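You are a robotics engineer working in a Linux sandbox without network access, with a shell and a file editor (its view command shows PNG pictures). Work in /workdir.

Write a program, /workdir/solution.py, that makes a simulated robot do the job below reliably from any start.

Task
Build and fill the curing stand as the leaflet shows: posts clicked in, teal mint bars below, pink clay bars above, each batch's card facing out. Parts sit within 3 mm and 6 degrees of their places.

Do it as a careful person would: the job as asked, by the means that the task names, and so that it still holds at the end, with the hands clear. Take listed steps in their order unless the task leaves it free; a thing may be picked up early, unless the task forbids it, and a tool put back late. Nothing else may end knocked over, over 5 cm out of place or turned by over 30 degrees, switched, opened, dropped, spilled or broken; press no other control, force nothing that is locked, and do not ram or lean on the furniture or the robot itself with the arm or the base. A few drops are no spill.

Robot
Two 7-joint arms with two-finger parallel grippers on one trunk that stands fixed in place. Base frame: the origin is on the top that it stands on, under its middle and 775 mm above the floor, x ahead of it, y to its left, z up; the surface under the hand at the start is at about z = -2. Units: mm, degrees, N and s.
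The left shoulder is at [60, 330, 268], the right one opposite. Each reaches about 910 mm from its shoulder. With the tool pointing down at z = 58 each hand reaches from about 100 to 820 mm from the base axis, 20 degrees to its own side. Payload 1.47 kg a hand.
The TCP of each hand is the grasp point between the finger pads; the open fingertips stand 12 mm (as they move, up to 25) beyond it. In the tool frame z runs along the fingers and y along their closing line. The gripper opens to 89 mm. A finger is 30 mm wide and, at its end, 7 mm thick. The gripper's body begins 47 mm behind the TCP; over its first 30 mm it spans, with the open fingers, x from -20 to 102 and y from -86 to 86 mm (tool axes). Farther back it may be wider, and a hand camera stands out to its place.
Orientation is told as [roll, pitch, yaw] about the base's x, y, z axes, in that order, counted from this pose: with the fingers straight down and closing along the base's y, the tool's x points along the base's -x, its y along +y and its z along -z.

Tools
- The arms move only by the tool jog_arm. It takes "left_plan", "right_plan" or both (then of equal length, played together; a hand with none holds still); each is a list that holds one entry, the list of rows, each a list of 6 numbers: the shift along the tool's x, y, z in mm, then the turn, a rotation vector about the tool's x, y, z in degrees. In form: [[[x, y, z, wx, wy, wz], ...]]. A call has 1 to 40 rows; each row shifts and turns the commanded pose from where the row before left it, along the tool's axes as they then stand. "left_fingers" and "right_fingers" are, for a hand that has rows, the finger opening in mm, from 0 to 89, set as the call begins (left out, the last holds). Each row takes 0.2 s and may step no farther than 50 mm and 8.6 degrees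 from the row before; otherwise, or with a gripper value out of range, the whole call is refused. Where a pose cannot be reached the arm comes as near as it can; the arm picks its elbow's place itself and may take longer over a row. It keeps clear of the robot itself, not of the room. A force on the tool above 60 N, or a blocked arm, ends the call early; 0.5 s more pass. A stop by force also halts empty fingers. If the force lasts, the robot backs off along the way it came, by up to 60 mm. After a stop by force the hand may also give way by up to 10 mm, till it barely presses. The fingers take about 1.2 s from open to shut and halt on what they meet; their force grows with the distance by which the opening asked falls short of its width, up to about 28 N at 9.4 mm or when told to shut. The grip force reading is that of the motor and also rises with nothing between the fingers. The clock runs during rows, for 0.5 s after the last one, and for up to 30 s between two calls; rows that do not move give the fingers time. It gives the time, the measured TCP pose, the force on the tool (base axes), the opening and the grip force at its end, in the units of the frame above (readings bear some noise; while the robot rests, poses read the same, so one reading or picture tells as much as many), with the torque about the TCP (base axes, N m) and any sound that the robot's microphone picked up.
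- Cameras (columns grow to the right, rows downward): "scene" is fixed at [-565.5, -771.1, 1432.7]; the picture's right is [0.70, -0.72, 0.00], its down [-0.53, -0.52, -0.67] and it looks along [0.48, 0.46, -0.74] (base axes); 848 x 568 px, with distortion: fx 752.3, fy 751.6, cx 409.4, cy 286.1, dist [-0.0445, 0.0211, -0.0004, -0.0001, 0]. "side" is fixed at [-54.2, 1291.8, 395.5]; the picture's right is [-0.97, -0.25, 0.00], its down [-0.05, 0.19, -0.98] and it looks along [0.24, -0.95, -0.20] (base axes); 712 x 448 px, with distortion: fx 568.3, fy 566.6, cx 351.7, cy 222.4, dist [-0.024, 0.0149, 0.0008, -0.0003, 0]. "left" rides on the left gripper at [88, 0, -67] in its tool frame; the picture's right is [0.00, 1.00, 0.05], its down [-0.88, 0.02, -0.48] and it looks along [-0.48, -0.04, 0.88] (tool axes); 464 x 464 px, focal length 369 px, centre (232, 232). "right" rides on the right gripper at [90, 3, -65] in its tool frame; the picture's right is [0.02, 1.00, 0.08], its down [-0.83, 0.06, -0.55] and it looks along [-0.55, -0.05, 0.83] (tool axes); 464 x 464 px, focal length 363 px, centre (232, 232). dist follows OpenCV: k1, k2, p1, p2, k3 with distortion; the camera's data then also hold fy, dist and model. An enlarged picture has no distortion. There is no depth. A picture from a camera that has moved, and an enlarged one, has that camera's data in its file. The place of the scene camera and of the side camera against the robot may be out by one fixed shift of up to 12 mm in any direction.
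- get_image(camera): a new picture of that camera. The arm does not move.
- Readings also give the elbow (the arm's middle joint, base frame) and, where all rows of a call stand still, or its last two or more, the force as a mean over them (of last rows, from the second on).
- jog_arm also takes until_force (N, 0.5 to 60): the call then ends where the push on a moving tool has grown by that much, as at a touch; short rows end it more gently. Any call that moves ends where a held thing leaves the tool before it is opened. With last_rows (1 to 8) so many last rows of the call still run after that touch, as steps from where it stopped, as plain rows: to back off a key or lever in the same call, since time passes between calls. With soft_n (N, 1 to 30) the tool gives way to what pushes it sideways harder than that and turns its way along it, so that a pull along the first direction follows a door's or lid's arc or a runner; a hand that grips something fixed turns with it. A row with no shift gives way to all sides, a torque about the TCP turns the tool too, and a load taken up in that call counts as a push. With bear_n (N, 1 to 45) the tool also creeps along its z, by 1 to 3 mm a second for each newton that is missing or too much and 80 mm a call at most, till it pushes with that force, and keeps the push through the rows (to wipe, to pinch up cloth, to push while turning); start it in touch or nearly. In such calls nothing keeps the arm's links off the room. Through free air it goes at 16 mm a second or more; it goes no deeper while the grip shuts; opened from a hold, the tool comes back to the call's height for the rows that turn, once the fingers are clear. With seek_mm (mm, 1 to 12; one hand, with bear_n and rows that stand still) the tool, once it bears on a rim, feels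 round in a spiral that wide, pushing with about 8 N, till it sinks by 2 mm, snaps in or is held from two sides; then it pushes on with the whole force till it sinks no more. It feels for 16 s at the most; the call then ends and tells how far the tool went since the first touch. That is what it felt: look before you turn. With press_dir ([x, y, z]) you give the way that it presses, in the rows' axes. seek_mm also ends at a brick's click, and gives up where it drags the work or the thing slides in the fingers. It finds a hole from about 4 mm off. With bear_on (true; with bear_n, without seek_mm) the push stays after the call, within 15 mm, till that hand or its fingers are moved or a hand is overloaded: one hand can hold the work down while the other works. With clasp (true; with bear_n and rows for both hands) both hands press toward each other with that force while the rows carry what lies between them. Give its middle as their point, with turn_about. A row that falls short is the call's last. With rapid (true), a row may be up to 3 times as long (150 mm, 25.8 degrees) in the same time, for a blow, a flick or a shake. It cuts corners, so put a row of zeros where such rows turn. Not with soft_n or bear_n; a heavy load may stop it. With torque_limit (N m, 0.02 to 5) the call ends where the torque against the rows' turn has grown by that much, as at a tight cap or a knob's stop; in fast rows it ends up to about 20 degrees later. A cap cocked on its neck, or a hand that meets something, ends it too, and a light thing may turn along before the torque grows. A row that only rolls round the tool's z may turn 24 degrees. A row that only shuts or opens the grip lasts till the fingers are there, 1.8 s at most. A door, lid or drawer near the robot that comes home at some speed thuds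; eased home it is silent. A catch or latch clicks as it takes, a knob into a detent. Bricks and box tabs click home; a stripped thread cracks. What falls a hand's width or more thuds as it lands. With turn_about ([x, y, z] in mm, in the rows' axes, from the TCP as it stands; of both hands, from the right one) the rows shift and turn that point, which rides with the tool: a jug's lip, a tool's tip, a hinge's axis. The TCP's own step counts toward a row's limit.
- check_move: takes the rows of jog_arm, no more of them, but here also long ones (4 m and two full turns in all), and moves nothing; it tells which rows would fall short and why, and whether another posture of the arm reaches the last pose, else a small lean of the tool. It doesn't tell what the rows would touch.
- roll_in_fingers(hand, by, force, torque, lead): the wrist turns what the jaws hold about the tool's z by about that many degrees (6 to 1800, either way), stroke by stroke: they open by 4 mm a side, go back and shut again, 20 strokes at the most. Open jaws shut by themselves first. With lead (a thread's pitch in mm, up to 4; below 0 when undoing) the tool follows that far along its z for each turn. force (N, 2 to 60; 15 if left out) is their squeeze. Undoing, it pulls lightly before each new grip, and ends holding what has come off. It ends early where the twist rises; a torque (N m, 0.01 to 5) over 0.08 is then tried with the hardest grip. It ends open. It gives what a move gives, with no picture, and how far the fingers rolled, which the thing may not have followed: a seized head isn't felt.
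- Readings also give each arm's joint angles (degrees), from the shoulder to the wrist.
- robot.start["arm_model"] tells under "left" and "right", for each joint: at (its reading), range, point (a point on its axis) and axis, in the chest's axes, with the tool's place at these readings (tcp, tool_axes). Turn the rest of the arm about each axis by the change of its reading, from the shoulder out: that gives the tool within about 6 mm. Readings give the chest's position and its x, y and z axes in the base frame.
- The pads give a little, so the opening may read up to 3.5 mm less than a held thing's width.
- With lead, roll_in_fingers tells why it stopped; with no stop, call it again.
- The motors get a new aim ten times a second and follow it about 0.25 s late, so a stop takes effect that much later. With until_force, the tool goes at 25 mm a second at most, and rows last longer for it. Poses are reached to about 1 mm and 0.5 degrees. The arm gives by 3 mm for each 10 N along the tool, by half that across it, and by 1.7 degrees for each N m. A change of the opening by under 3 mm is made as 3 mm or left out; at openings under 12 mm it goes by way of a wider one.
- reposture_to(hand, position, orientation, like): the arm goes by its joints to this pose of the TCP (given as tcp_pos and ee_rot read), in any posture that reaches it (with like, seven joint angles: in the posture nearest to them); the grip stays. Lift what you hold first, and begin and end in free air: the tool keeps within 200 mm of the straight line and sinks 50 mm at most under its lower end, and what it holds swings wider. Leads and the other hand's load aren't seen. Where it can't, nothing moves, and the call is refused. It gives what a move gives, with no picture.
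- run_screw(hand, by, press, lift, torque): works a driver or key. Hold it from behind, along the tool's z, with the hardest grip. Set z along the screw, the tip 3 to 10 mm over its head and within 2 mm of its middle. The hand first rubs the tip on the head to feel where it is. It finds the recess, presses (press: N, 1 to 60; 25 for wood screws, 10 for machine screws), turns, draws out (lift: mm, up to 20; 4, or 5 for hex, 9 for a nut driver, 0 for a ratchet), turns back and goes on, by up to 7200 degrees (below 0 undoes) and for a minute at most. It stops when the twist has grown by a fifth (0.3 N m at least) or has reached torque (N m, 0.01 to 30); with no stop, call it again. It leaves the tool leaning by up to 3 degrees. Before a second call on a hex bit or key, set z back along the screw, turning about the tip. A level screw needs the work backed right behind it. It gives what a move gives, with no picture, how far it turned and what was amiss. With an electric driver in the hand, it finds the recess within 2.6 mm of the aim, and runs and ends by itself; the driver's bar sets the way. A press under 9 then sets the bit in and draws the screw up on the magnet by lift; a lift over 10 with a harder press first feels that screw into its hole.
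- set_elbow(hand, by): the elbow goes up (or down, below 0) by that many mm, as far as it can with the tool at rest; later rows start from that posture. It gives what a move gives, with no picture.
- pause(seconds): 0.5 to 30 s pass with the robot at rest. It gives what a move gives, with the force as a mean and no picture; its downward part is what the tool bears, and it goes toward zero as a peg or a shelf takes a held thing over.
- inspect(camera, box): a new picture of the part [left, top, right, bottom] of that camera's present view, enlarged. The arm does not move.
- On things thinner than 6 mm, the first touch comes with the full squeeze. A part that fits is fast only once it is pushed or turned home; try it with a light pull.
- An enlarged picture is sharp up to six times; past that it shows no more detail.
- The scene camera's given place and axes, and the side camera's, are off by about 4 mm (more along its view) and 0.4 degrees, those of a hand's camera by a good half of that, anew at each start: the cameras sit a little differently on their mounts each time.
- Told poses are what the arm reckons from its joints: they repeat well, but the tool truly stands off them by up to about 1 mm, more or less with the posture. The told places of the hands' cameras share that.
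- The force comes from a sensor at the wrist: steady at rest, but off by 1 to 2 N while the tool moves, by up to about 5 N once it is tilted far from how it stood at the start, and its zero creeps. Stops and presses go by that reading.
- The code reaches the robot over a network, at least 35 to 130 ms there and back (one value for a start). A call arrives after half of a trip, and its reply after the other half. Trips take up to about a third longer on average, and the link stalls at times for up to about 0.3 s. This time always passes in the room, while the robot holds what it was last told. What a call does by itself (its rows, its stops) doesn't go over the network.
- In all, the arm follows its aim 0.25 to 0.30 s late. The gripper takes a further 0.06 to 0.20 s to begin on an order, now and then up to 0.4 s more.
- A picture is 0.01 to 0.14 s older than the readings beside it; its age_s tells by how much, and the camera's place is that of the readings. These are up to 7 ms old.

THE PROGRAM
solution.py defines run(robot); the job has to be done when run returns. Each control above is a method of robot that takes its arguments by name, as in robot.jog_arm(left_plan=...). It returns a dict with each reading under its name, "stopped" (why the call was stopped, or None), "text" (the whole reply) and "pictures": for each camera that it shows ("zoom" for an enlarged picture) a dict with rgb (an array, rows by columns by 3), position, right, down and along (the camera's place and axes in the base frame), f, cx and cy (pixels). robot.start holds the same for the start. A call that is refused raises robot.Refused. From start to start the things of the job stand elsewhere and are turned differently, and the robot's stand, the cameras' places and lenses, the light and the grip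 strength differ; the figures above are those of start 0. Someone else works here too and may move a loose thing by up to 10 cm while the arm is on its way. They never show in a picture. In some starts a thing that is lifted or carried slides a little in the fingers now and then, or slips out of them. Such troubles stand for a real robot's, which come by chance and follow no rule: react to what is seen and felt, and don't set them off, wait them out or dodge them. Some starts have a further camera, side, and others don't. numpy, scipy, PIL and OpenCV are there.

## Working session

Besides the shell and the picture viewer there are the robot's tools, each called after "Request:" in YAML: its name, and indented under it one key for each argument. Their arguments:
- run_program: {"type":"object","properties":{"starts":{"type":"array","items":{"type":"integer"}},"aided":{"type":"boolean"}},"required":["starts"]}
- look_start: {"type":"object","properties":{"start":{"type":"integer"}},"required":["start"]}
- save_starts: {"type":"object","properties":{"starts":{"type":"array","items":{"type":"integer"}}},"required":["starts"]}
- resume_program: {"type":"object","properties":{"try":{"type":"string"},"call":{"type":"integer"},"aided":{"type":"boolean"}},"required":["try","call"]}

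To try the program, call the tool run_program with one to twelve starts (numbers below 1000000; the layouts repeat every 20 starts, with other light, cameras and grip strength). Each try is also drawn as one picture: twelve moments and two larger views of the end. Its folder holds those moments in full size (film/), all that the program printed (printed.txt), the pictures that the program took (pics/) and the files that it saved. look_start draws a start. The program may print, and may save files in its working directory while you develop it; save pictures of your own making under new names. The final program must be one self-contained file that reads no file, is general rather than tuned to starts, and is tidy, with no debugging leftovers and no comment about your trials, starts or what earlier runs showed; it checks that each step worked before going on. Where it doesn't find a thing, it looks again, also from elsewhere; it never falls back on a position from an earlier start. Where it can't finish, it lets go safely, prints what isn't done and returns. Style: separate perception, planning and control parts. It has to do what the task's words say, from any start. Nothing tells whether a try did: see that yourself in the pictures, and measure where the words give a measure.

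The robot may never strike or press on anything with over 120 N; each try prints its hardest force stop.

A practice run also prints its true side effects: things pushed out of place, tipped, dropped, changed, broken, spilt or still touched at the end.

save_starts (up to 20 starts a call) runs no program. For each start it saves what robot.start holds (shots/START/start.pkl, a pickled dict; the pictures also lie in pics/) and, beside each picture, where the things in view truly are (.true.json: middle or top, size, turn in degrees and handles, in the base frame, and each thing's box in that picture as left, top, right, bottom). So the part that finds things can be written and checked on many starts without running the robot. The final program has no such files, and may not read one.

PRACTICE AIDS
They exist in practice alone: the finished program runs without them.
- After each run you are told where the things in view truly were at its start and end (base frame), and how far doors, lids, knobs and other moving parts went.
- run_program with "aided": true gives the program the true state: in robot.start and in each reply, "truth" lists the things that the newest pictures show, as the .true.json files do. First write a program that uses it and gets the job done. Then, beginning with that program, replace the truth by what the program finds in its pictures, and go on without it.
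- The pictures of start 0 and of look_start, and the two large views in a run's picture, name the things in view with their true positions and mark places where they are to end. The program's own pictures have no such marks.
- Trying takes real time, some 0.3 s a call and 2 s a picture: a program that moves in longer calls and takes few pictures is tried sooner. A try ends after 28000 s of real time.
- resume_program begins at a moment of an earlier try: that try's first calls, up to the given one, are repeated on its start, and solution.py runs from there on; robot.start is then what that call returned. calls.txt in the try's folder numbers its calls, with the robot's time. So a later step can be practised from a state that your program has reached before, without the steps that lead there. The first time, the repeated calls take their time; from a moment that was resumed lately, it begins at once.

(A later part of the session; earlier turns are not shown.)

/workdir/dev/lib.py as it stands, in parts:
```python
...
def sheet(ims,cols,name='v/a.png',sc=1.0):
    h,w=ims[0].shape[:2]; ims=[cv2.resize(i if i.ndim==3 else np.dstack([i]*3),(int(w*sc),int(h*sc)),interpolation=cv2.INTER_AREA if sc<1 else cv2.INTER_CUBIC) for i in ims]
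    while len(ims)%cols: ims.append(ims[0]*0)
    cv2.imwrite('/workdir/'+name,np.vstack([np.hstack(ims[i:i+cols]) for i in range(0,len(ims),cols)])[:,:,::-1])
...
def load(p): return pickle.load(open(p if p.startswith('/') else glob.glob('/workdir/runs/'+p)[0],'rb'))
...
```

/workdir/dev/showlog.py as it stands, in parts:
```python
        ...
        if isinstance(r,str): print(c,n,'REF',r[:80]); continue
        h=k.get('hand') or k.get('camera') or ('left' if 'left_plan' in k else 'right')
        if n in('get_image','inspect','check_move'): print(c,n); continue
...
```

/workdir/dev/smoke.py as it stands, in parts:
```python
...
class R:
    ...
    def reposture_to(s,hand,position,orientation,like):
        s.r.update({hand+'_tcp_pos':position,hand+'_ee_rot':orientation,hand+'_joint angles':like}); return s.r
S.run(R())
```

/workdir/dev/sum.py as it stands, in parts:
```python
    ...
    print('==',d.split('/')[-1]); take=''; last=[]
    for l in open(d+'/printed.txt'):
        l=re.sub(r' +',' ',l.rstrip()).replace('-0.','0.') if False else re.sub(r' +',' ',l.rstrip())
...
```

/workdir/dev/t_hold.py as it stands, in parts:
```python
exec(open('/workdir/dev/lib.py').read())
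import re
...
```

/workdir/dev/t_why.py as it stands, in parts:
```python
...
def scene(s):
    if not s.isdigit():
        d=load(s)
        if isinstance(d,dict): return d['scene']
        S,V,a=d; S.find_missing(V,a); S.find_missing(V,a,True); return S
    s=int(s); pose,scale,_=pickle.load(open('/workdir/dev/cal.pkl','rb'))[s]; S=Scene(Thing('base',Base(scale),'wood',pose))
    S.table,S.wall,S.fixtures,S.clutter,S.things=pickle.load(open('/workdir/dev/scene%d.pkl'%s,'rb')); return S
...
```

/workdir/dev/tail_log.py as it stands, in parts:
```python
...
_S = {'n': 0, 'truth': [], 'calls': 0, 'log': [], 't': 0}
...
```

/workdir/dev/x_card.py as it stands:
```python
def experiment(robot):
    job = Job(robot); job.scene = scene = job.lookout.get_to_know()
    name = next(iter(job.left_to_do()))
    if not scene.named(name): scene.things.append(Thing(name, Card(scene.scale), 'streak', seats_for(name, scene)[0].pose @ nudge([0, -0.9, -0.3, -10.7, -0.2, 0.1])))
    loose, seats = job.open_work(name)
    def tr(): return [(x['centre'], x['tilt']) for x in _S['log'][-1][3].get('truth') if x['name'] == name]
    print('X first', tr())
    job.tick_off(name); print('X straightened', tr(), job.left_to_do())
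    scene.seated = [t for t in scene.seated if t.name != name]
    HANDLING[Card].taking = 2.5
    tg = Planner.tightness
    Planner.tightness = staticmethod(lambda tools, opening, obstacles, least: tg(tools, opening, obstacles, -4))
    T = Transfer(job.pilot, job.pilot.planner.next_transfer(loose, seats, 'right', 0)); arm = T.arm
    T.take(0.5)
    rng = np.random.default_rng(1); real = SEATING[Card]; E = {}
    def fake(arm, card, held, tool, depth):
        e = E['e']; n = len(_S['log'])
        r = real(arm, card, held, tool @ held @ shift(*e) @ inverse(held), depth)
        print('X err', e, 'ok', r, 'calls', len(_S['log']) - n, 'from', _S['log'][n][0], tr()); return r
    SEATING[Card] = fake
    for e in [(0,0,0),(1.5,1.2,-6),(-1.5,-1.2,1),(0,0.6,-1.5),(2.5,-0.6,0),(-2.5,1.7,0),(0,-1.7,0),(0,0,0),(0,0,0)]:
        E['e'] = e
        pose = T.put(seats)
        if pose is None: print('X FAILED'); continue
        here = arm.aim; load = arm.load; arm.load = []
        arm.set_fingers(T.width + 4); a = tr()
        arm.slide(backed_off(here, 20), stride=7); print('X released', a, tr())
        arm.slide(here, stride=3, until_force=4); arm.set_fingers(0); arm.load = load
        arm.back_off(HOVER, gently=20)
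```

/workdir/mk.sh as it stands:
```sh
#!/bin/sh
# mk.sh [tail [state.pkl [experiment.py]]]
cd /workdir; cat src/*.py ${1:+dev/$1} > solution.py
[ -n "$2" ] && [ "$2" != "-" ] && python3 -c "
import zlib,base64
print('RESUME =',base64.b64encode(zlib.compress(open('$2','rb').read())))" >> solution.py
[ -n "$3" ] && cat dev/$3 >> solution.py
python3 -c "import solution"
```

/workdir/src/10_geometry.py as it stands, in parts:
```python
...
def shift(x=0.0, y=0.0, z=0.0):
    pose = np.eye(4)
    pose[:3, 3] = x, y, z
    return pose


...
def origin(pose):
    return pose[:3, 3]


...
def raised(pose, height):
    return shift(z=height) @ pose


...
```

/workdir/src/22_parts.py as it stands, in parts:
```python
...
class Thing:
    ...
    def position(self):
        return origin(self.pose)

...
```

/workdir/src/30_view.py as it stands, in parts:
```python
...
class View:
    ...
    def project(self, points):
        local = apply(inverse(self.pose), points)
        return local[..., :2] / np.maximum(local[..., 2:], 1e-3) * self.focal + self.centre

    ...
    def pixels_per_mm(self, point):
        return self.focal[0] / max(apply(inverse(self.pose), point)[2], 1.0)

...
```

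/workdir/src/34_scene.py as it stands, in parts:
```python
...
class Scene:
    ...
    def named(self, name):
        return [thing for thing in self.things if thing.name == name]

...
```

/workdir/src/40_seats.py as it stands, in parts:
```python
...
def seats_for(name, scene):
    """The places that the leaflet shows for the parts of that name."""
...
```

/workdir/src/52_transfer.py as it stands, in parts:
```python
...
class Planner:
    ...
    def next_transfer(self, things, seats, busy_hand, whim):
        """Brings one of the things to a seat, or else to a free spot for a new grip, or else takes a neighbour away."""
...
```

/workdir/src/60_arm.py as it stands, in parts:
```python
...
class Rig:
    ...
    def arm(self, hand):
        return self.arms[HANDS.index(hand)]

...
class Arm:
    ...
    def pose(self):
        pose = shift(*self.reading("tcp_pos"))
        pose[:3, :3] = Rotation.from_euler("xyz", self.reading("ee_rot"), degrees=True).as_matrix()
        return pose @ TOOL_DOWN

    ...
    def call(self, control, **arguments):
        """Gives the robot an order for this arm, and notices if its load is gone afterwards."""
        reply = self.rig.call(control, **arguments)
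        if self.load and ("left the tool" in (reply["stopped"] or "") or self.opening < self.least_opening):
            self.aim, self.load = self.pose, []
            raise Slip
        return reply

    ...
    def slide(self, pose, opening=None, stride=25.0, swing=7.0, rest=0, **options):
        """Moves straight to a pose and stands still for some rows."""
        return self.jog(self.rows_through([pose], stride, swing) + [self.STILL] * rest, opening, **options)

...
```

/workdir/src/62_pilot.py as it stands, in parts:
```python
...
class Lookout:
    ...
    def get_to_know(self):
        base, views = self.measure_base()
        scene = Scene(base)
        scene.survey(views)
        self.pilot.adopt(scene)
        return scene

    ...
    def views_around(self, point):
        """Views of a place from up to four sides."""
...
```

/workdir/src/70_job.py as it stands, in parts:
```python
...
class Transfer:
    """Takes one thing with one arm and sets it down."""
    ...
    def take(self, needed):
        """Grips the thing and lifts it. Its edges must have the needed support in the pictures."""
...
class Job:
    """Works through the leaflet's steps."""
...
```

```bash
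cd /workdir && cat > dev/slips.py <<'E'
exec(open('/workdir/dev/lib.py').read())
import re
n=0;g=0
for d in sorted(glob.glob('/workdir/runs/*/log.pkl')):
    L=pickle.load(open(d,'rb')); P=open(d.replace('log.pkl','printed.txt')).read()
    takes=[(int(m.group(2)),m.group(1)) for m in re.finditer(r'TAKE (.*?) (?:left|right).*call (\d+)',P)]
    g+=len(takes)
    for i,(c,nm,k,r) in enumerate(L):
        if isinstance(r,dict) and 'left the tool' in str(r.get('stopped')):
            h='left' if 'left_plan' in k or k.get('hand')=='left' else 'right'
            j=max(j for j in range(i) if L[j][2].get(h+'_fingers')==0)
            t=[x for x in takes if x[0]<=c]
            r0=L[j][3]; n+=1
            print(d.split('/')[3],c,t and t[-1][1],nm,'dt %.1f'%(r['time']-r0['time']),'calls',i-j,'from',np.round(r0[h+'_tcp_pos']),'at',np.round(r[h+'_tcp_pos']))
print(n,g)
E
python3 dev/slips.py; cat src/31_colours.py; sed -n 1,139p src/30_view.py
```

```text
def ramp(values, zero, one):
    return np.clip((values - zero) / (one - zero), 0, 1).astype(np.float32)


class Colours:
    """How well each pixel fits each material, once the grey table has set the white balance."""

    def __init__(self, rgb, clear):
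        logs = np.log(cv2.GaussianBlur(rgb.astype(np.float32), (0, 0), 0.8) + 6)
        tint, light = -np.diff(logs, axis=2), logs.mean(2)
        used = clear[::4, ::4] > 0
        tints, lights, cast = tint[::4, ::4][used], light[::4, ::4][used], np.zeros(2)
        for radius in (0.3, 0.15, 0.1):
            apart = np.linalg.norm(tints - cast, axis=1)
            grey = apart <= max(radius, np.percentile(apart, 2))
            cast = np.median(tints[grey], 0)
        self.red, self.yellow = np.moveaxis(tint - cast, 2, 0)
        self.light = light - float(min(np.percentile(lights[grey], 30), np.log(105)))
        self.chroma = np.hypot(self.red, self.yellow)

    @cached_property
    def table(self):
        return ramp(self.chroma, 0.17, 0.09) * ramp(self.light, 0.75, 0.5)

    @cached_property
    def white(self):
        return ramp(self.chroma, 0.27, 0.17) * ramp(self.light, 0.45, 0.7)

    @cached_property
    def mint(self):
        return np.maximum(ramp(self.red, -0.06, -0.22), 0.6 * self.white)

    @cached_property
    def clay(self):
        pink = ramp(self.red, 0.07, 0.18) * ramp(self.yellow - 0.45 * self.red, 0.14, 0.06)
        return np.maximum(pink * ramp(self.light + 2 * self.chroma, 0.3, 0.6), 0.6 * self.white)

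    @cached_property
    def wood(self):
        return ramp(self.chroma, 0.14, 0.26) * ramp(self.yellow - 0.8 * self.red, 0.0, 0.1) * ramp(self.red, 0.0, 0.08)

    @cached_property
    def brown(self):
        warm = ramp(self.red, 0.08, 0.18) * ramp(self.yellow - 0.3 * self.red, -0.02, 0.06)
        return warm * ramp(self.light + 1.5 * self.yellow, 0.85, 0.55)

    @cached_property
    def streak(self):
        """Thin pale lines, such as the edge of a card."""
        raised_light = cv2.morphologyEx(self.light, cv2.MORPH_TOPHAT, np.ones((9, 9)))
        return cv2.dilate(ramp(raised_light, 0.15, 0.4) * ramp(self.chroma, 0.4, 0.25), np.ones((2, 2)))

    def evidence(self, colour):
        """From 1 for that colour to -1 for bare table; other things, which may hide it, lie between."""
        fit = getattr(self, colour)
        return fit - (1 - fit) * (0.3 + 0.7 * self.table)


# ======================================================================================
# Perception: pictures
# ======================================================================================

def camera_pose(picture):
    left, _, right = np.linalg.svd(np.c_[picture["right"], picture["down"], picture["along"]])
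    pose = shift(*picture["position"])
    pose[:3, :3] = left @ right
    return pose


@dataclass(eq=False)
class Mount:
    """Where a camera is told to sit on its hand, and the correction found for that."""
    told: np.ndarray = field(default_factory=lambda: np.eye(4))
    correction: np.ndarray = field(default_factory=lambda: np.eye(4))

    @property
    def pose(self):
        return self.told @ self.correction


class View:
    """A picture without distortion, with its camera and the parts of the robot that it shows."""

    def __init__(self, picture, robot_balls, mount=None, opening=None):
        self.focal = np.array([picture["f"], picture.get("fy", picture["f"])], float)
        self.centre = np.array([picture["cx"], picture["cy"]]) - 0.5
        self.rgb = np.ascontiguousarray(picture["rgb"], np.uint8)
        if np.any(picture.get("dist", 0)):
            self.rgb = cv2.undistort(self.rgb, self.lens, np.array(picture["dist"], float))
        self.size = np.array(self.rgb.shape[1::-1])
        self.told = camera_pose(picture)
        self.mount = mount or Mount()
        self.opening = opening
        self.robot_balls = robot_balls

    @property
    def lens(self):
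        return np.c_[np.diag([*self.focal, 0.0])[:, :2], [*self.centre, 1.0]]

    @property
    def on_hand(self):
        return self.opening is not None

    @property
    def pose(self):
        return self.told @ self.mount.correction

    @property
    def eye(self):
        return origin(self.pose)

    @property
    def tool(self):
        return self.told @ inverse(self.mount.told)

    @property
    def matrix(self):
        """From points in the base frame to pixels, both homogeneous."""
        return self.lens @ inverse(self.pose)[:3]

    def project(self, points):
        local = apply(inverse(self.pose), points)
        return local[..., :2] / np.maximum(local[..., 2:], 1e-3) * self.focal + self.centre

    def rays(self, pixels):
        flat = (np.asarray(pixels, float) - self.centre) / self.focal
        return unit(np.concatenate([flat, np.ones_like(flat[..., :1])], -1) @ self.pose[:3, :3].T)

    def on_level(self, pixels, height):
        rays = self.rays(pixels)
        return self.eye + rays * (height - self.eye[2]) / np.minimum(rays[..., 2:], -1e-3)

    def pixels_per_mm(self, point):
        return self.focal[0] / max(apply(inverse(self.pose), point)[2], 1.0)

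    def sample(self, image, pixels):
        """Values of an image at pixel positions of any shape; zero outside."""
        flat = np.clip(pixels, -9, 9999).astype(np.float32).reshape(-1, 2)
        padded = np.resize(flat, (-(-max(len(flat), 1) // 1024), 1024, 2))
        values = cv2.remap(image, padded, None, cv2.INTER_LINEAR)
        return values.reshape(-1, *image.shape[2:])[:len(flat)].reshape(pixels.shape[:-1] + image.shape[2:])

    def paint(self, canvas, points, value=1):
        """Fills the outline of the convex body that has these points."""
        local = apply(inverse(self.pose), points)
        front, behind = local[local[:, 2] >= 15], local[local[:, 2] < 15]
        if len(front) and len(behind):
            share = (front[:, None, 2:] - 15) / (front[:, None, 2:] - behind[:, 2:])
            front = np.r_[front, (front[:, None] + share * (behind - front[:, None])).reshape(-1, 3)]
        if len(front):
            pixels = front[:, :2] / front[:, 2:] * self.focal + self.centre
            cv2.fillConvexPoly(canvas, cv2.convexHull(np.round(pixels * 8).astype(np.int32)), value, shift=3)
        return canvas

    def cover(self, boxes):
        """Which pixels the boxes cover."""
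        canvas = np.zeros(self.rgb.shape[:2], np.uint8)
        for box in boxes:
            self.paint(canvas, box.corners())
        return canvas

    @cached_property
    def clear(self):
        """One where the picture does not show the robot."""
        own = finger_boxes(self.opening) + hand_boxes(self.opening)[-2:] if self.on_hand else []
        robot = self.cover([box.grown(1.0).moved(self.tool) for box in own])
        for ball in self.robot_balls:
            if np.linalg.norm(ball[:3] - self.eye) > 1.2 * ball[3]:
                self.paint(robot, ball[:3] + 1.15 * ball[3] * BALL_POINTS)
        robot[[0, -1]] = robot[:, [0, -1]] = 1
        return (1 - robot).astype(np.float32)

    def shows(self, points):
        return self.sample(self.clear, self.project(points)) > 0.99

    @cached_property
    def smooth(self):
        return cv2.GaussianBlur(self.rgb.astype(np.float32), (0, 0), 0.9)

    @cached_property
    def colours(self):
        return Colours(self.rgb, self.clear)


BALL_POINTS = unit([step for step in itertools.product((-1, 0, 1), repeat=3) if any(step)])


def hidden(eye, points, boxes):
    """Which points lie behind or inside one of the boxes, seen from the eye."""
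    poses, halves = stack_boxes(boxes)
    starts = np.einsum("ki,kij->jk", eye - poses[:, :3, 3], poses[:, :3, :3])[..., None]
    ways = poses[:, :3, :3].transpose(2, 0, 1) @ (points - eye).T + 1e-9
    low, high = (-halves.T[..., None] - starts) / ways, (halves.T[..., None] - starts) / ways
    enter, leave = np.minimum(low, high).max(0), np.maximum(low, high).min(0)
    return ((enter < leave) & (enter < 1) & (leave > 0)).any(0)

Traceback (most recent call last):
  File "/workdir/dev/slips.py", line 8, in <module>
    for i,(c,nm,k,r) in enumerate(L):
          ^^^^^^^^^^
ValueError: too many values to unpack (expected 4)
```

```bash
cd /workdir && sed -i 's/    takes=\[/    if len(L[0])!=4: continue\n    takes=[/' dev/slips.py && python3 dev/slips.py
```

```text
016_start16 203 mint bar jog_arm dt 2.4 calls 1 from [ 829. -251.   40.] at [ 829. -251.  135.]
016_start7 157 mint bar jog_arm dt 1.9 calls 1 from [303. 450.  43.] at [303. 450. 110.]
016_start7 311 post reposture_to dt 4.3 calls 2 from [ 566. -228.   97.] at [ 556. -173.  198.]
018_start10 160 mint bar reposture_to dt 3.4 calls 2 from [ 518. -262.   44.] at [ 519. -262.  239.]
018_start10 450 clay bar jog_arm dt 2.1 calls 1 from [ 44. 169.  47.] at [ 44. 168. 141.]
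018_start11 102 mint bar reposture_to dt 3.6 calls 2 from [419. -79.  42.] at [452.   3. 156.]
018_start11 212 mint bar reposture_to dt 3.9 calls 2 from [ 61. 514.  65.] at [107. 533. 174.]
018_start12 444 clay bar jog_arm dt 2.3 calls 1 from [ 246. -392.   40.] at [ 246. -392.  134.]
020_start18 154 mint bar jog_arm dt 2.0 calls 1 from [166. -98.  46.] at [166. -98. 142.]
020_start19 153 mint bar reposture_to dt 4.4 calls 2 from [168.  19.  41.] at [308. -23. 147.]
020_start19 497 clay bar jog_arm dt 2.7 calls 1 from [ 370. -623.   41.] at [ 370. -623.  136.]
020_start7 368 clay bar jog_arm dt 2.0 calls 1 from [ 509. -517.   43.] at [ 508. -517.  125.]
020_start7 530 clay card jog_arm dt 1.6 calls 1 from [ 519. -391.   53.] at [ 519. -391.  123.]
021_start19 840 clay card jog_arm dt 1.8 calls 1 from [ 447. -206.  178.] at [ 444. -206.  265.]
024_start20 336 post jog_arm dt 7.9 calls 4 from [ 427. -214.  102.] at [410. -85. 167.]
024_start24 396 clay bar jog_arm dt 2.1 calls 1 from [547. 432.  51.] at [546. 432. 145.]
16 513
```

```bash
cd /workdir && cat dev/x_card.py | head -40; cat dev/sum.py; cat dev/ed.py; python3 - <<'E'
import json
d=json.load(open('/workdir/shots/0/pics/000_scene.true.json')) if __import__('os').path.exists('/workdir/shots/0/pics/000_scene.true.json') else None
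import glob; print(glob.glob('/workdir/shots/0/*'),glob.glob('/workdir/shots/0/pics/*'))
print([x for x in (d if isinstance(d,list) else d.get('things',d)) if 'card' in str(x)][:2] if d else None)
E
```

```text
def experiment(robot):
    job = Job(robot); job.scene = scene = job.lookout.get_to_know()
    name = next(iter(job.left_to_do()))
    if not scene.named(name): scene.things.append(Thing(name, Card(scene.scale), 'streak', seats_for(name, scene)[0].pose @ nudge([0, -0.9, -0.3, -10.7, -0.2, 0.1])))
    loose, seats = job.open_work(name)
    def tr(): return [(x['centre'], x['tilt']) for x in _S['log'][-1][3].get('truth') if x['name'] == name]
    print('X first', tr())
    job.tick_off(name); print('X straightened', tr(), job.left_to_do())
    scene.seated = [t for t in scene.seated if t.name != name]
    HANDLING[Card].taking = 2.5
    tg = Planner.tightness
    Planner.tightness = staticmethod(lambda tools, opening, obstacles, least: tg(tools, opening, obstacles, -4))
    T = Transfer(job.pilot, job.pilot.planner.next_transfer(loose, seats, 'right', 0)); arm = T.arm
    T.take(0.5)
    rng = np.random.default_rng(1); real = SEATING[Card]; E = {}
    def fake(arm, card, held, tool, depth):
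        e = E['e']; n = len(_S['log'])
        r = real(arm, card, held, tool @ held @ shift(*e) @ inverse(held), depth)
        print('X err', e, 'ok', r, 'calls', len(_S['log']) - n, 'from', _S['log'][n][0], tr()); return r
    SEATING[Card] = fake
    for e in [(0,0,0),(1.5,1.2,-6),(-1.5,-1.2,1),(0,0.6,-1.5),(2.5,-0.6,0),(-2.5,1.7,0),(0,-1.7,0),(0,0,0),(0,0,0)]:
        E['e'] = e
        pose = T.put(seats)
        if pose is None: print('X FAILED'); continue
        here = arm.aim; load = arm.load; arm.load = []
        arm.set_fingers(T.width + 4); a = tr()
        arm.slide(backed_off(here, 20), stride=7); print('X released', a, tr())
        arm.slide(here, stride=3, until_force=4); arm.set_fingers(0); arm.load = load
        arm.back_off(HOVER, gently=20)
import sys,re,glob
for d in sorted((x for a in sys.argv[1:] for x in glob.glob('/workdir/runs/%s*'%a)),key=lambda x:(x.split('_')[0],int(x.split('start')[1]))):
    print('==',d.split('/')[-1]); take=''; last=[]
    for l in open(d+'/printed.txt'):
        l=re.sub(r' +',' ',l.rstrip()).replace('-0.','0.') if False else re.sub(r' +',' ',l.rstrip())
        if not l.strip(): continue
        show=True
        if l.startswith('TAKE'): take=l; show=False
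        elif l.startswith(' fit'):
            m=re.match(r' fit\d+ (\w+) ([a-z ]+) (\d+) (-?[\d.]+) \[(.*?)\](?: err \[(.*?)\] tilt (\d+))?',l); r=float(m[4]); st=[abs(float(x)) for x in m[5].split()]
            e=max([abs(float(x)) for x in m[6].split()]) if m[6] else 0
            show=m[1]!='update' and (r<.55 or max(st[:5])>5 or e>2.2 or (m[1]=='leave' and m[7] and 177>int(m[7])>3))
        elif l.startswith(' close'): show='LOW' in l and float(l.split()[-4])<0.5
        elif l.startswith(' seek'): show=False
        elif l.startswith(' press'): show=int(l.split()[5])>7
        elif l.startswith(' rack'): show=max(abs(float(x)) for x in l[l.index('[')+1:l.index(']')].split())>1.8
        elif l.startswith(' touch'): show='take' in l
        elif l.startswith(' seat'): show='False' in l or abs(float(l[l.index('[')+1:].split()[2]))>3
        elif l.startswith(' !!'): show="['heard: snap']" not in l and 'it sank' not in l
        elif l.startswith(' searched'): show='missing {}' not in l
        elif l.startswith((' saved','SCENE','Looking again')): show=False
        if show:
            if take and not l.startswith(('END','The st')): print(take[:take.index(' t ')]); take=''
            key=re.sub(r'[-\d.]+','',l)
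            if last[-12:].count(key)<2: print(l[:160].replace('; the commanded pose is now the measured one',''))
            last.append(key)
def sub(p,*pairs):
    p='/workdir/src/'+p; s=open(p).read()
    for a,b in zip(pairs[::2],pairs[1::2]):
        assert a in s,(p,a); s=s.replace(a,b)
    open(p,'w').write(s)
def between(p,a,b,new):
    p='/workdir/src/'+p; s=open(p).read(); i=s.index(a); j=s.index(b,i) if b else len(s); open(p,'w').write(s[:i]+new+s[j:])
['/workdir/shots/0/start.pkl', '/workdir/shots/0/pics'] ['/workdir/shots/0/pics/000_scene.png', '/workdir/shots/0/pics/000_left.json', '/workdir/shots/0/pics/000_left.png', '/workdir/shots/0/pics/000_side.true.json', '/workdir/shots/0/pics/000_scene.json', '/workdir/shots/0/pics/000_scene.true.json', '/workdir/shots/0/pics/000_right.true.json', '/workdir/shots/0/pics/000_right.png', '/workdir/shots/0/pics/000_left.true.json', '/workdir/shots/0/pics/000_side.json', '/workdir/shots/0/pics/000_right.json', '/workdir/shots/0/pics/000_side.png']
[{'name': 'mint card', 'centre': [418.0, 413.0, 24.0], 'size': [54.0, 2.0, 43.0], 'yaw': -93.0, 'tilt': 0, 'foot_top_z': [3.0, 46.0], 'box': [345, 206, 358, 225]}, {'name': 'clay card', 'centre': [381.0, -312.0, 24.0], 'size': [54.0, 2.0, 43.0], 'yaw': -93.0, 'tilt': 0, 'foot_top_z': [3.0, 46.0], 'box': [547, 362, 568, 385]}]
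```

View /workdir/start0/pics/000_scene.png

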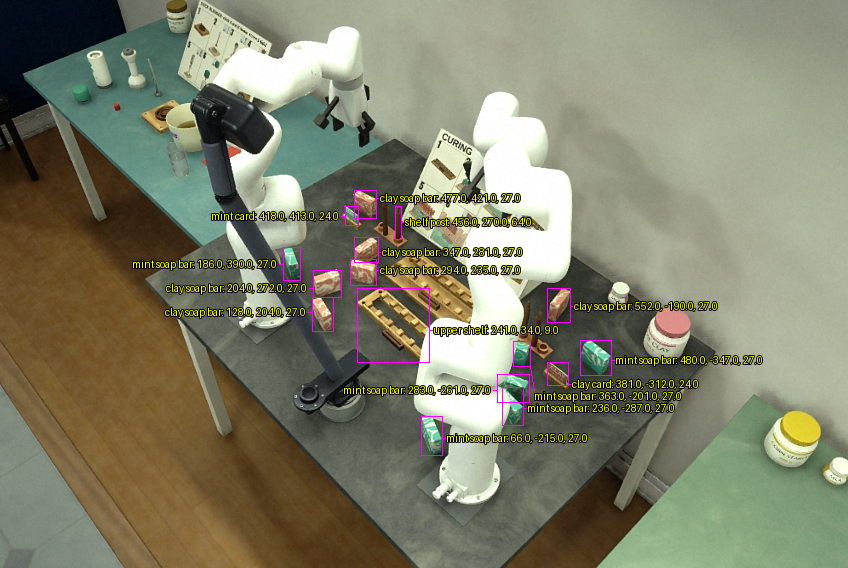

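```bash
cd /workdir && cp -r src src_bak3 && cat > dev/x_drop.py <<'E'
def experiment(robot):
    job = Job(robot); job.scene = scene = job.lookout.get_to_know(); pilot = job.pilot
    rng = np.random.default_rng(int(abs(scene.base.position[0]) * 100))
    def snap():
        pickle.dump(dict(scene=job.scene, busy=job.busy_hand, call=_S['calls'], mounts=[a.mount.correction for a in job.rig.arms], joints=[a.joints for a in job.rig.arms],
                         start={k: v for k, v in robot.start.items() if k in ('arm_model', 'chest position')}), open('state%04d.pkl' % _S['calls'], 'wb'))
    for name in ('mint card', 'clay card', 'post', 'post'):
        loose = [t for t in scene.named(name) if t.pose[2, 2] > 0.9]
        pk = pilot.planner.next_transfer(loose[-1:], seats_for(name.replace('clay', 'mint'), scene), 'right', 0)
        if not pk or pk.thing.name != name: print('X no pick', name); continue
        T = Transfer(pilot, pk); arm = T.arm; bo = arm.back_off
        h = rng.uniform(20, 95); side = rng.random() < 0.4
        def drop(distance, gently):
            bo(95 if side else h, gently=15)
            if side: arm.slide(shift(*rng.uniform(-50, 50, 2), 40) @ arm.aim)
            arm.load = []; arm.slide(raised(arm.aim, 20), opening=T.width + 8, stride=5)
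        arm.back_off = drop
        try: T.take(0.5)
        except (Trouble, Slip): pass
        del arm.back_off
        p = origin(arm.pose); arm.slide(raised(arm.aim, 60))
        views = job.lookout.views_around(np.r_[p[:2], scene.floor + 40])
        tt = {}
        for _, n, _, r in _S['log'][-12:]:
            for x in (r.get('truth') or [] if not isinstance(r, str) else []):
                if name.split()[-1] in x['name'] and np.linalg.norm(np.array(x['centre'][:2]) - p[:2]) < 200: tt[x['name']] = x
        pickle.dump((scene, views, p, tt), open('d%04d.pkl' % _S['calls'], 'wb'))
        print('X drop', name, _S['calls'], 'h %.0f' % h, side, p.round(), [(k, x['centre'], x['yaw'], x['tilt']) for k, x in tt.items()])
        snap()
E
./mk.sh tail_log.py - x_drop.py
```

```text
(no output)
```

Request:
run_program:
  starts: [0,3,5,9,13,16,18]
  aided: true

```text
start 0: the program ran to its end; ended at 297 s after 210 calls; force stops 0; side effects: none; picture: runs/025_start0/film.png
truly, at the start (base frame, mm): upper shelf middle [241.0, 34.0, 9.0], turned -95.0 degrees; mint soap bar middle [480.0, -347.0, 27.0], turned -5.0 degrees; mint soap bar middle [283.0, -261.0, 27.0], turned -161.0 degrees; mint soap bar middle [186.0, 390.0, 27.0], turned -25.0 degrees; mint soap bar middle [236.0, -287.0, 27.0], turned 170.0 degrees; mint soap bar middle [66.0, -215.0, 27.0], turned 153.0 degrees; mint soap bar middle [363.0, -201.0, 27.0], turned -158.0 degrees; mint card middle [418.0, 413.0, 24.0], turned -93.0 degrees; clay soap bar middle [204.0, 272.0, 27.0], turned -112.0 degrees; clay soap bar middle [347.0, 281.0, 27.0], turned 88.0 degrees; clay soap bar middle [477.0, 421.0, 27.0], turned 7.0 degrees; clay soap bar middle [552.0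, -190.0, 27.0], turned -82.0 degrees; clay soap bar middle [128.0, 204.0, 27.0], turned 163.0 degrees; clay soap bar middle [294.0, 235.0, 27.0], turned -155.0 degrees; clay card middle [381.0, -312.0, 24.0], turned -93.0 degrees; shelf post middle [456.0, 270.0, 64.0], turned -93.0 degrees
truly, at the end (base frame, mm): upper shelf middle [241.0, 34.0, 9.0], turned -95.0 degrees; mint soap bar middle [480.0, -347.0, 27.0], turned -5.0 degrees; mint soap bar middle [283.0, -261.0, 27.0], turned -161.0 degrees; mint soap bar middle [186.0, 390.0, 27.0], turned -25.0 degrees; mint soap bar middle [236.0, -287.0, 27.0], turned 170.0 degrees; mint soap bar middle [66.0, -215.0, 27.0], turned 153.0 degrees; mint soap bar middle [363.0, -201.0, 27.0], turned -158.0 degrees; mint card middle [444.0, 416.0, 7.0], turned -85.0 degrees; clay soap bar middle [204.0, 272.0, 27.0], turned -112.0 degrees; clay soap bar middle [347.0, 281.0, 27.0], turned 88.0 degrees; clay soap bar middle [477.0, 421.0, 27.0], turned 7.0 degrees; clay soap bar middle [552.0, -190.0, 27.0], turned -82.0 degrees; clay soap bar middle [128.0, 204.0, 27.0], turned 163.0 degrees; clay soap bar middle [294.0, 235.0, 27.0], turned -155.0 degrees; clay card middle [406.0, -317.0, 7.0], turned -93.0 degrees; shelf post middle [485.0, 319.0, 6.0], turned 179.0 degrees

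start 3: the program ran to its end; ended at 318 s after 216 calls; force stops 0; side effects: cs post1 was dropped, not set down; picture: runs/025_start3/film.png
truly, at the start (base frame, mm): upper shelf middle [181.0, -232.0, 1.0], turned -80.0 degrees; mint soap bar middle [202.0, -451.0, 18.0], turned 29.0 degrees; mint soap bar middle [313.0, -145.0, 18.0], turned -96.0 degrees; mint soap bar middle [387.0, -590.0, 18.0], turned -156.0 degrees; mint soap bar middle [339.0, -305.0, 18.0], turned 117.0 degrees; mint soap bar middle [491.0, 268.0, 18.0], turned -74.0 degrees; mint soap bar middle [451.0, 44.0, 18.0], turned -77.0 degrees; mint card middle [444.0, 220.0, 15.0], turned -85.0 degrees; clay soap bar middle [386.0, 135.0, 18.0], turned 27.0 degrees; clay soap bar middle [601.0, -656.0, 18.0], turned 108.0 degrees; clay soap bar middle [331.0, -636.0, 18.0], turned 2.0 degrees; clay soap bar middle [347.0, 1.0, 18.0], turned -49.0 degrees; clay soap bar middle [213.0, 89.0, 18.0], turned 87.0 degrees; clay soap bar middle [305.0, -476.0, 18.0], turned -10.0 degrees; clay card middle [519.0, -571.0, 15.0], turned -85.0 degrees; shelf post middle [503.0, 72.0, 54.0], turned -85.0 degrees
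truly, at the end (base frame, mm): upper shelf middle [181.0, -232.0, 1.0], turned -80.0 degrees; mint soap bar middle [202.0, -451.0, 18.0], turned 29.0 degrees; mint soap bar middle [313.0, -145.0, 18.0], turned -96.0 degrees; mint soap bar middle [387.0, -590.0, 18.0], turned -156.0 degrees; mint soap bar middle [339.0, -305.0, 18.0], turned 117.0 degrees; mint soap bar middle [491.0, 268.0, 18.0], turned -74.0 degrees; mint soap bar middle [451.0, 44.0, 18.0], turned -77.0 degrees; mint card middle [453.0, 220.0, 23.0], turned -85.0 degrees; clay soap bar middle [386.0, 135.0, 18.0], turned 27.0 degrees; clay soap bar middle [601.0, -656.0, 18.0], turned 108.0 degrees; clay soap bar middle [331.0, -636.0, 18.0], turned 2.0 degrees; clay soap bar middle [347.0, 1.0, 18.0], turned -49.0 degrees; clay soap bar middle [213.0, 89.0, 18.0], turned 87.0 degrees; clay soap bar middle [305.0, -476.0, 18.0], turned -10.0 degrees; clay card middle [491.0, -587.0, -8.0], turned -82.0 degrees; shelf post middle [566.0, -56.0, -2.0], turned -168.0 degrees

start 5: the program ran to its end; ended at 326 s after 210 calls; force stops 0; side effects: cs card mint was dropped, not set down; picture: runs/025_start5/film.png
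truly, at the start (base frame, mm): upper shelf middle [272.0, 179.0, 9.0], turned -96.0 degrees; mint soap bar middle [156.0, 190.0, 25.0], turned 142.0 degrees; mint soap bar middle [561.0, 589.0, 25.0], turned 13.0 degrees; mint soap bar middle [264.0, -59.0, 25.0], turned -109.0 degrees; mint soap bar middle [384.0, 437.0, 25.0], turned 138.0 degrees; mint soap bar middle [361.0, -120.0, 25.0], turned 89.0 degrees; mint soap bar middle [101.0, -28.0, 25.0], turned -54.0 degrees; mint card middle [440.0, 574.0, 23.0], turned -92.0 degrees; clay soap bar middle [193.0, 386.0, 25.0], turned 73.0 degrees; clay soap bar middle [340.0, 683.0, 25.0], turned -58.0 degrees; clay soap bar middle [356.0, 555.0, 25.0], turned -116.0 degrees; clay soap bar middle [318.0, -243.0, 25.0], turned -114.0 degrees; clay soap bar middle [122.0, -106.0, 25.0], turned 23.0 degrees; clay soap bar middle [211.0, -289.0, 25.0], turned 157.0 degrees; clay card middle [408.0, -192.0, 23.0], turned -92.0 degrees; shelf post middle [477.0, 425.0, 58.0], turned -92.0 degrees
truly, at the end (base frame, mm): upper shelf middle [272.0, 179.0, 9.0], turned -96.0 degrees; mint soap bar middle [156.0, 190.0, 25.0], turned 142.0 degrees; mint soap bar middle [561.0, 589.0, 25.0], turned 13.0 degrees; mint soap bar middle [264.0, -59.0, 25.0], turned -109.0 degrees; mint soap bar middle [384.0, 437.0, 25.0], turned 138.0 degrees; mint soap bar middle [361.0, -120.0, 25.0], turned 89.0 degrees; mint soap bar middle [101.0, -28.0, 25.0], turned -54.0 degrees; mint card middle [411.0, 534.0, 1.0], turned -89.0 degrees; clay soap bar middle [193.0, 386.0, 25.0], turned 73.0 degrees; clay soap bar middle [340.0, 683.0, 25.0], turned -58.0 degrees; clay soap bar middle [356.0, 555.0, 25.0], turned -116.0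 degrees; clay soap bar middle [318.0, -243.0, 25.0], turned -114.0 degrees; clay soap bar middle [122.0, -106.0, 25.0], turned 23.0 degrees; clay soap bar middle [211.0, -289.0, 25.0], turned 157.0 degrees; clay card middle [380.0, -188.0, 7.0], turned -102.0 degrees; shelf post middle [456.0, 416.0, 19.0], turned -70.0 degrees

start 9: the program ran to its end; ended at 291 s after 201 calls; force stops 0; side effects: cs card mint was dropped, not set down; picture: runs/025_start9/film.png
truly, at the start (base frame, mm): upper shelf middle [210.0, -151.0, 4.0], turned 81.0 degrees; mint soap bar middle [417.0, -14.0, 22.0], turned 1.0 degrees; mint soap bar middle [450.0, 396.0, 22.0], turned 141.0 degrees; mint soap bar middle [154.0, -457.0, 22.0], turned 104.0 degrees; mint soap bar middle [622.0, -296.0, 22.0], turned -1.0 degrees; mint soap bar middle [152.0, 195.0, 22.0], turned 44.0 degrees; mint soap bar middle [409.0, 87.0, 22.0], turned 105.0 degrees; mint card middle [491.0, 300.0, 19.0], turned -85.0 degrees; clay soap bar middle [426.0, -672.0, 22.0], turned -102.0 degrees; clay soap bar middle [469.0, -512.0, 22.0], turned -144.0 degrees; clay soap bar middle [455.0, -418.0, 22.0], turned -55.0 degrees; clay soap bar middle [353.0, -208.0, 22.0], turned 25.0 degrees; clay soap bar middle [673.0, -432.0, 22.0], turned -171.0 degrees; clay soap bar middle [267.0, 202.0, 22.0], turned 79.0 degrees; clay card middle [563.0, -556.0, 19.0], turned -85.0 degrees; shelf post middle [553.0, 139.0, 60.0], turned -85.0 degrees
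truly, at the end (base frame, mm): upper shelf middle [210.0, -151.0, 4.0], turned 81.0 degrees; mint soap bar middle [417.0, -14.0, 22.0], turned 1.0 degrees; mint soap bar middle [450.0, 396.0, 22.0], turned 141.0 degrees; mint soap bar middle [154.0, -457.0, 22.0], turned 104.0 degrees; mint soap bar middle [622.0, -296.0, 22.0], turned -1.0 degrees; mint soap bar middle [152.0, 195.0, 22.0], turned 44.0 degrees; mint soap bar middle [409.0, 87.0, 22.0], turned 105.0 degrees; mint card middle [475.0, 286.0, 4.0], turned -85.0 degrees; clay soap bar middle [426.0, -672.0, 22.0], turned -102.0 degrees; clay soap bar middle [469.0, -512.0, 22.0], turned -144.0 degrees; clay soap bar middle [455.0, -418.0, 22.0], turned -55.0 degrees; clay soap bar middle [353.0, -208.0, 22.0], turned 25.0 degrees; clay soap bar middle [673.0, -432.0, 22.0], turned -171.0 degrees; clay soap bar middle [267.0, 202.0, 22.0], turned 79.0 degrees; clay card middle [518.0, -519.0, -6.0], turned -65.0 degrees; shelf post middle [553.0, 140.0, 60.0], turned -86.0 degrees

start 13: the program ran to its end; ended at 307 s after 201 calls; force stops 0; side effects: cs post2 was dropped, not set down; picture: runs/025_start13/film.png
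truly, at the start (base frame, mm): upper shelf middle [377.0, -203.0, 7.0], turned -40.0 degrees; mint soap bar middle [72.0, -146.0, 26.0], turned -133.0 degrees; mint soap bar middle [541.0, -357.0, 26.0], turned 174.0 degrees; mint soap bar middle [104.0, 73.0, 26.0], turned 91.0 degrees; mint soap bar middle [221.0, -24.0, 26.0], turned -103.0 degrees; mint soap bar middle [349.0, -489.0, 26.0], turned 167.0 degrees; mint soap bar middle [163.0, 110.0, 26.0], turned -110.0 degrees; mint card middle [201.0, 272.0, 23.0], turned -47.0 degrees; clay soap bar middle [313.0, -387.0, 26.0], turned -48.0 degrees; clay soap bar middle [45.0, 154.0, 26.0], turned -175.0 degrees; clay soap bar middle [651.0, -274.0, 26.0], turned 74.0 degrees; clay soap bar middle [672.0, -408.0, 26.0], turned 72.0 degrees; clay soap bar middle [737.0, -128.0, 26.0], turned -155.0 degrees; clay soap bar middle [327.0, 412.0, 26.0], turned 1.0 degrees; clay card middle [729.0, -290.0, 23.0], turned -47.0 degrees; shelf post middle [340.0, 197.0, 66.0], turned -47.0 degrees
truly, at the end (base frame, mm): upper shelf middle [377.0, -203.0, 7.0], turned -40.0 degrees; mint soap bar middle [72.0, -146.0, 26.0], turned -133.0 degrees; mint soap bar middle [541.0, -357.0, 26.0], turned 174.0 degrees; mint soap bar middle [104.0, 73.0, 26.0], turned 91.0 degrees; mint soap bar middle [221.0, -24.0, 26.0], turned -103.0 degrees; mint soap bar middle [349.0, -489.0, 26.0], turned 167.0 degrees; mint soap bar middle [163.0, 110.0, 26.0], turned -110.0 degrees; mint card middle [202.0, 271.0, 29.0], turned -46.0 degrees; clay soap bar middle [313.0, -387.0, 26.0], turned -48.0 degrees; clay soap bar middle [45.0, 154.0, 26.0], turned -175.0 degrees; clay soap bar middle [651.0, -274.0, 26.0], turned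 74.0 degrees; clay soap bar middle [672.0, -408.0, 26.0], turned 72.0 degrees; clay soap bar middle [737.0, -128.0, 26.0], turned -155.0 degrees; clay soap bar middle [327.0, 412.0, 26.0], turned 1.0 degrees; clay card middle [728.0, -291.0, 23.0], turned -47.0 degrees; shelf post middle [340.0, 197.0, 66.0], turned -47.0 degrees

start 16: the program ran to its end; ended at 351 s after 228 calls; force stops 0; side effects: cs card clay was dropped, not set down; picture: runs/025_start16/film.png
truly, at the start (base frame, mm): upper shelf middle [293.0, -249.0, 6.0], turned 123.0 degrees; mint soap bar middle [117.0, -75.0, 23.0], turned 34.0 degrees; mint soap bar middle [586.0, -420.0, 23.0], turned 95.0 degrees; mint soap bar middle [834.0, -255.0, 23.0], turned 144.0 degrees; mint soap bar middle [77.0, 72.0, 23.0], turned -46.0 degrees; mint soap bar middle [147.0, 194.0, 23.0], turned 0.0 degrees; mint soap bar middle [649.0, -530.0, 23.0], turned -175.0 degrees; mint card middle [196.0, 239.0, 21.0], turned -45.0 degrees; clay soap bar middle [465.0, -182.0, 23.0], turned 30.0 degrees; clay soap bar middle [303.0, 391.0, 23.0], turned 128.0 degrees; clay soap bar middle [19.0, 155.0, 23.0], turned -101.0 degrees; clay soap bar middle [593.0, -288.0, 23.0], turned 122.0 degrees; clay soap bar middle [253.0, 133.0, 23.0], turned 101.0 degrees; clay soap bar middle [510.0, -356.0, 23.0], turned -122.0 degrees; clay card middle [786.0, -361.0, 21.0], turned -45.0 degrees; shelf post middle [344.0, 156.0, 61.0], turned -45.0 degrees
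truly, at the end (base frame, mm): upper shelf middle [293.0, -249.0, 6.0], turned 123.0 degrees; mint soap bar middle [117.0, -75.0, 23.0], turned 34.0 degrees; mint soap bar middle [586.0, -420.0, 23.0], turned 95.0 degrees; mint soap bar middle [834.0, -255.0, 23.0], turned 144.0 degrees; mint soap bar middle [77.0, 72.0, 23.0], turned -46.0 degrees; mint soap bar middle [147.0, 194.0, 23.0], turned 0.0 degrees; mint soap bar middle [649.0, -530.0, 23.0], turned -175.0 degrees; mint card middle [206.0, 218.0, 16.0], turned -45.0 degrees; clay soap bar middle [465.0, -182.0, 23.0], turned 30.0 degrees; clay soap bar middle [303.0, 391.0, 23.0], turned 128.0 degrees; clay soap bar middle [19.0, 155.0, 23.0], turned -101.0 degrees; clay soap bar middle [593.0, -288.0, 23.0], turned 122.0 degrees; clay soap bar middle [253.0, 133.0, 23.0], turned 101.0 degrees; clay soap bar middle [510.0, -356.0, 23.0], turned -122.0 degrees; clay card middle [816.0, -334.0, -4.0], turned -46.0 degrees; shelf post middle [344.0, 156.0, 61.0], turned -45.0 degrees

start 18: the program ran to its end; ended at 314 s after 210 calls; force stops 0; side effects: cs post1 was dropped, not set down; picture: runs/025_start18/film.png
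truly, at the start (base frame, mm): upper shelf middle [294.0, -121.0, 9.0], turned -86.0 degrees; mint soap bar middle [368.0, 311.0, 26.0], turned 48.0 degrees; mint soap bar middle [291.0, -492.0, 26.0], turned 65.0 degrees; mint soap bar middle [166.0, -98.0, 26.0], turned 9.0 degrees; mint soap bar middle [261.0, 345.0, 26.0], turned -82.0 degrees; mint soap bar middle [147.0, 264.0, 26.0], turned 105.0 degrees; mint soap bar middle [219.0, 231.0, 26.0], turned -72.0 degrees; mint card middle [461.0, 349.0, 23.0], turned -84.0 degrees; clay soap bar middle [457.0, -443.0, 26.0], turned -90.0 degrees; clay soap bar middle [374.0, 77.0, 26.0], turned -127.0 degrees; clay soap bar middle [600.0, 328.0, 26.0], turned 137.0 degrees; clay soap bar middle [407.0, -231.0, 26.0], turned -50.0 degrees; clay soap bar middle [752.0, -278.0, 26.0], turned 45.0 degrees; clay soap bar middle [384.0, -425.0, 26.0], turned 156.0 degrees; clay card middle [551.0, -477.0, 23.0], turned -84.0 degrees; shelf post middle [530.0, 196.0, 63.0], turned -84.0 degrees
truly, at the end (base frame, mm): upper shelf middle [294.0, -121.0, 9.0], turned -86.0 degrees; mint soap bar middle [368.0, 311.0, 26.0], turned 48.0 degrees; mint soap bar middle [291.0, -492.0, 26.0], turned 65.0 degrees; mint soap bar middle [166.0, -98.0, 26.0], turned 9.0 degrees; mint soap bar middle [261.0, 345.0, 26.0], turned -82.0 degrees; mint soap bar middle [147.0, 264.0, 26.0], turned 105.0 degrees; mint soap bar middle [219.0, 231.0, 26.0], turned -72.0 degrees; mint card middle [480.0, 351.0, 8.0], turned -84.0 degrees; clay soap bar middle [457.0, -443.0, 26.0], turned -90.0 degrees; clay soap bar middle [374.0, 77.0, 26.0], turned -127.0 degrees; clay soap bar middle [600.0, 328.0, 26.0], turned 137.0 degrees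; clay soap bar middle [407.0, -231.0, 26.0], turned -50.0 degrees; clay soap bar middle [752.0, -278.0, 26.0], turned 45.0 degrees; clay soap bar middle [384.0, -425.0, 26.0], turned 156.0 degrees; clay card middle [551.0, -477.0, 23.0], turned -84.0 degrees; shelf post middle [530.0, 196.0, 63.0], turned -84.0 degrees
```

```bash
cd /workdir && for d in runs/025_*; do echo $d; grep -E "^X|Traceback|Error" $d/printed.txt | sed 's/\.0//g' | cut -c1-150; done; cat > dev/t_drop0.py <<'E'
exec(open('/workdir/dev/lib.py').read())
ims=[]
for f in sorted(glob.glob('/workdir/runs/025_*/d0*.pkl')):
    S,V,p,tt=load(f)
    for k,x in tt.items():
        if 'card' in k:
            c=np.array(x['centre'])
            for v in V[:3:2]:
                q=v.project(c); s=v.pixels_per_mm(c)*55
                M=np.array([[80/s,0,80-80/s*q[0]],[0,80/s,80-80/s*q[1]]]); ims.append(cv2.warpAffine(v.rgb,M,(160,160),flags=cv2.INTER_CUBIC))
sheet(ims,8)
E
python3 dev/t_drop0.py
```

```text
runs/025_start0
X drop mint card 124 h 50 False [417. 413. 127.] [('mint card', [444, 416, 7], -85, 108)]
X drop clay card 153 h 33 False [ 381. -312.  110.] [('clay card', [406, -317, 7], -93, 111)]
X drop post 182 h 69 True [471. 274. 257.] [('shelf post', [456, 270, 64], -93, 0)]
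X drop post 209 h 50 True [474. 272. 258.] [('shelf post', [485, 319, 6], 179, 90)]
runs/025_start13
X drop mint card 126 h 48 False [206. 266. 124.] [('mint card', [202, 271, 29], -46, 12)]
X drop clay card 154 h 52 False [ 730. -290.  130.] [('clay card', [728, -291, 23], -47, 6)]
X drop post 177 h 74 False [ 662. -145.  208.] []
X drop post 200 h 32 False [ 712. -194.  162.] []
runs/025_start16
X drop mint card 135 h 50 True [205. 213. 207.] [('mint card', [206, 218, 16], -45, 14)]
X drop clay card 163 h 22 True [ 796. -347.  189.] [('clay card', [816, -334, -4], -46, 90)]
X drop post 192 h 47 False [ 716. -234.  168.] []
X drop post 227 h 30 True [ 755. -264.  208.] []
runs/025_start18
X drop mint card 125 h 43 False [461. 349. 119.] [('mint card', [480, 351, 8], -84, 116)]
X drop clay card 154 h 43 False [ 551. -477.  117.] [('clay card', [551, -477, 23], -84, 1)]
X drop post 181 h 68 False [515. 245. 190.] [('shelf post', [530, 196, 63], -84, 0)]
X drop post 209 h 22 False [ 590. -358.  143.] []
runs/025_start3
X drop mint card 126 h 23 False [443. 220.  89.] [('mint card', [453, 220, 23], -85, 29)]
X drop clay card 156 h 21 True [ 473. -589.  202.] [('clay card', [491, -587, -8], -82, 90)]
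X drop post 184 h 69 True [511. 110. 246.] [('shelf post', [503, 72, 54], -85, 0)]
X drop post 215 h 92 True [549.  27. 246.] [('shelf post', [566, -56, -2], -168, 90)]
runs/025_start5
X drop mint card 126 h 85 True [396. 539. 208.] [('mint card', [411, 534, 1], -89, 90)]
X drop clay card 156 h 92 False [ 408. -191.  164.] [('clay card', [380, -188, 7], -102, 110)]
X drop post 183 h 29 False [468. 474. 142.] [('shelf post', [477, 425, 58], -92, 0)]
X drop post 209 h 52 False [477. 425. 166.] [('shelf post', [456, 416, 19], -70, 77)]
runs/025_start9
X drop mint card 126 h 59 True [498. 287. 207.] [('mint card', [475, 286, 4], -85, 118)]
X drop clay card 156 h 61 True [ 532. -521.  209.] [('clay card', [518, -519, -6], -65, 90)]
X drop post 179 h 82 False [544. 185. 202.] [('shelf post', [553, 139, 60], -85, 0)]
X drop post 200 h 69 False [554. 139. 189.] [('shelf post', [553, 140, 60], -86, 0)]
```

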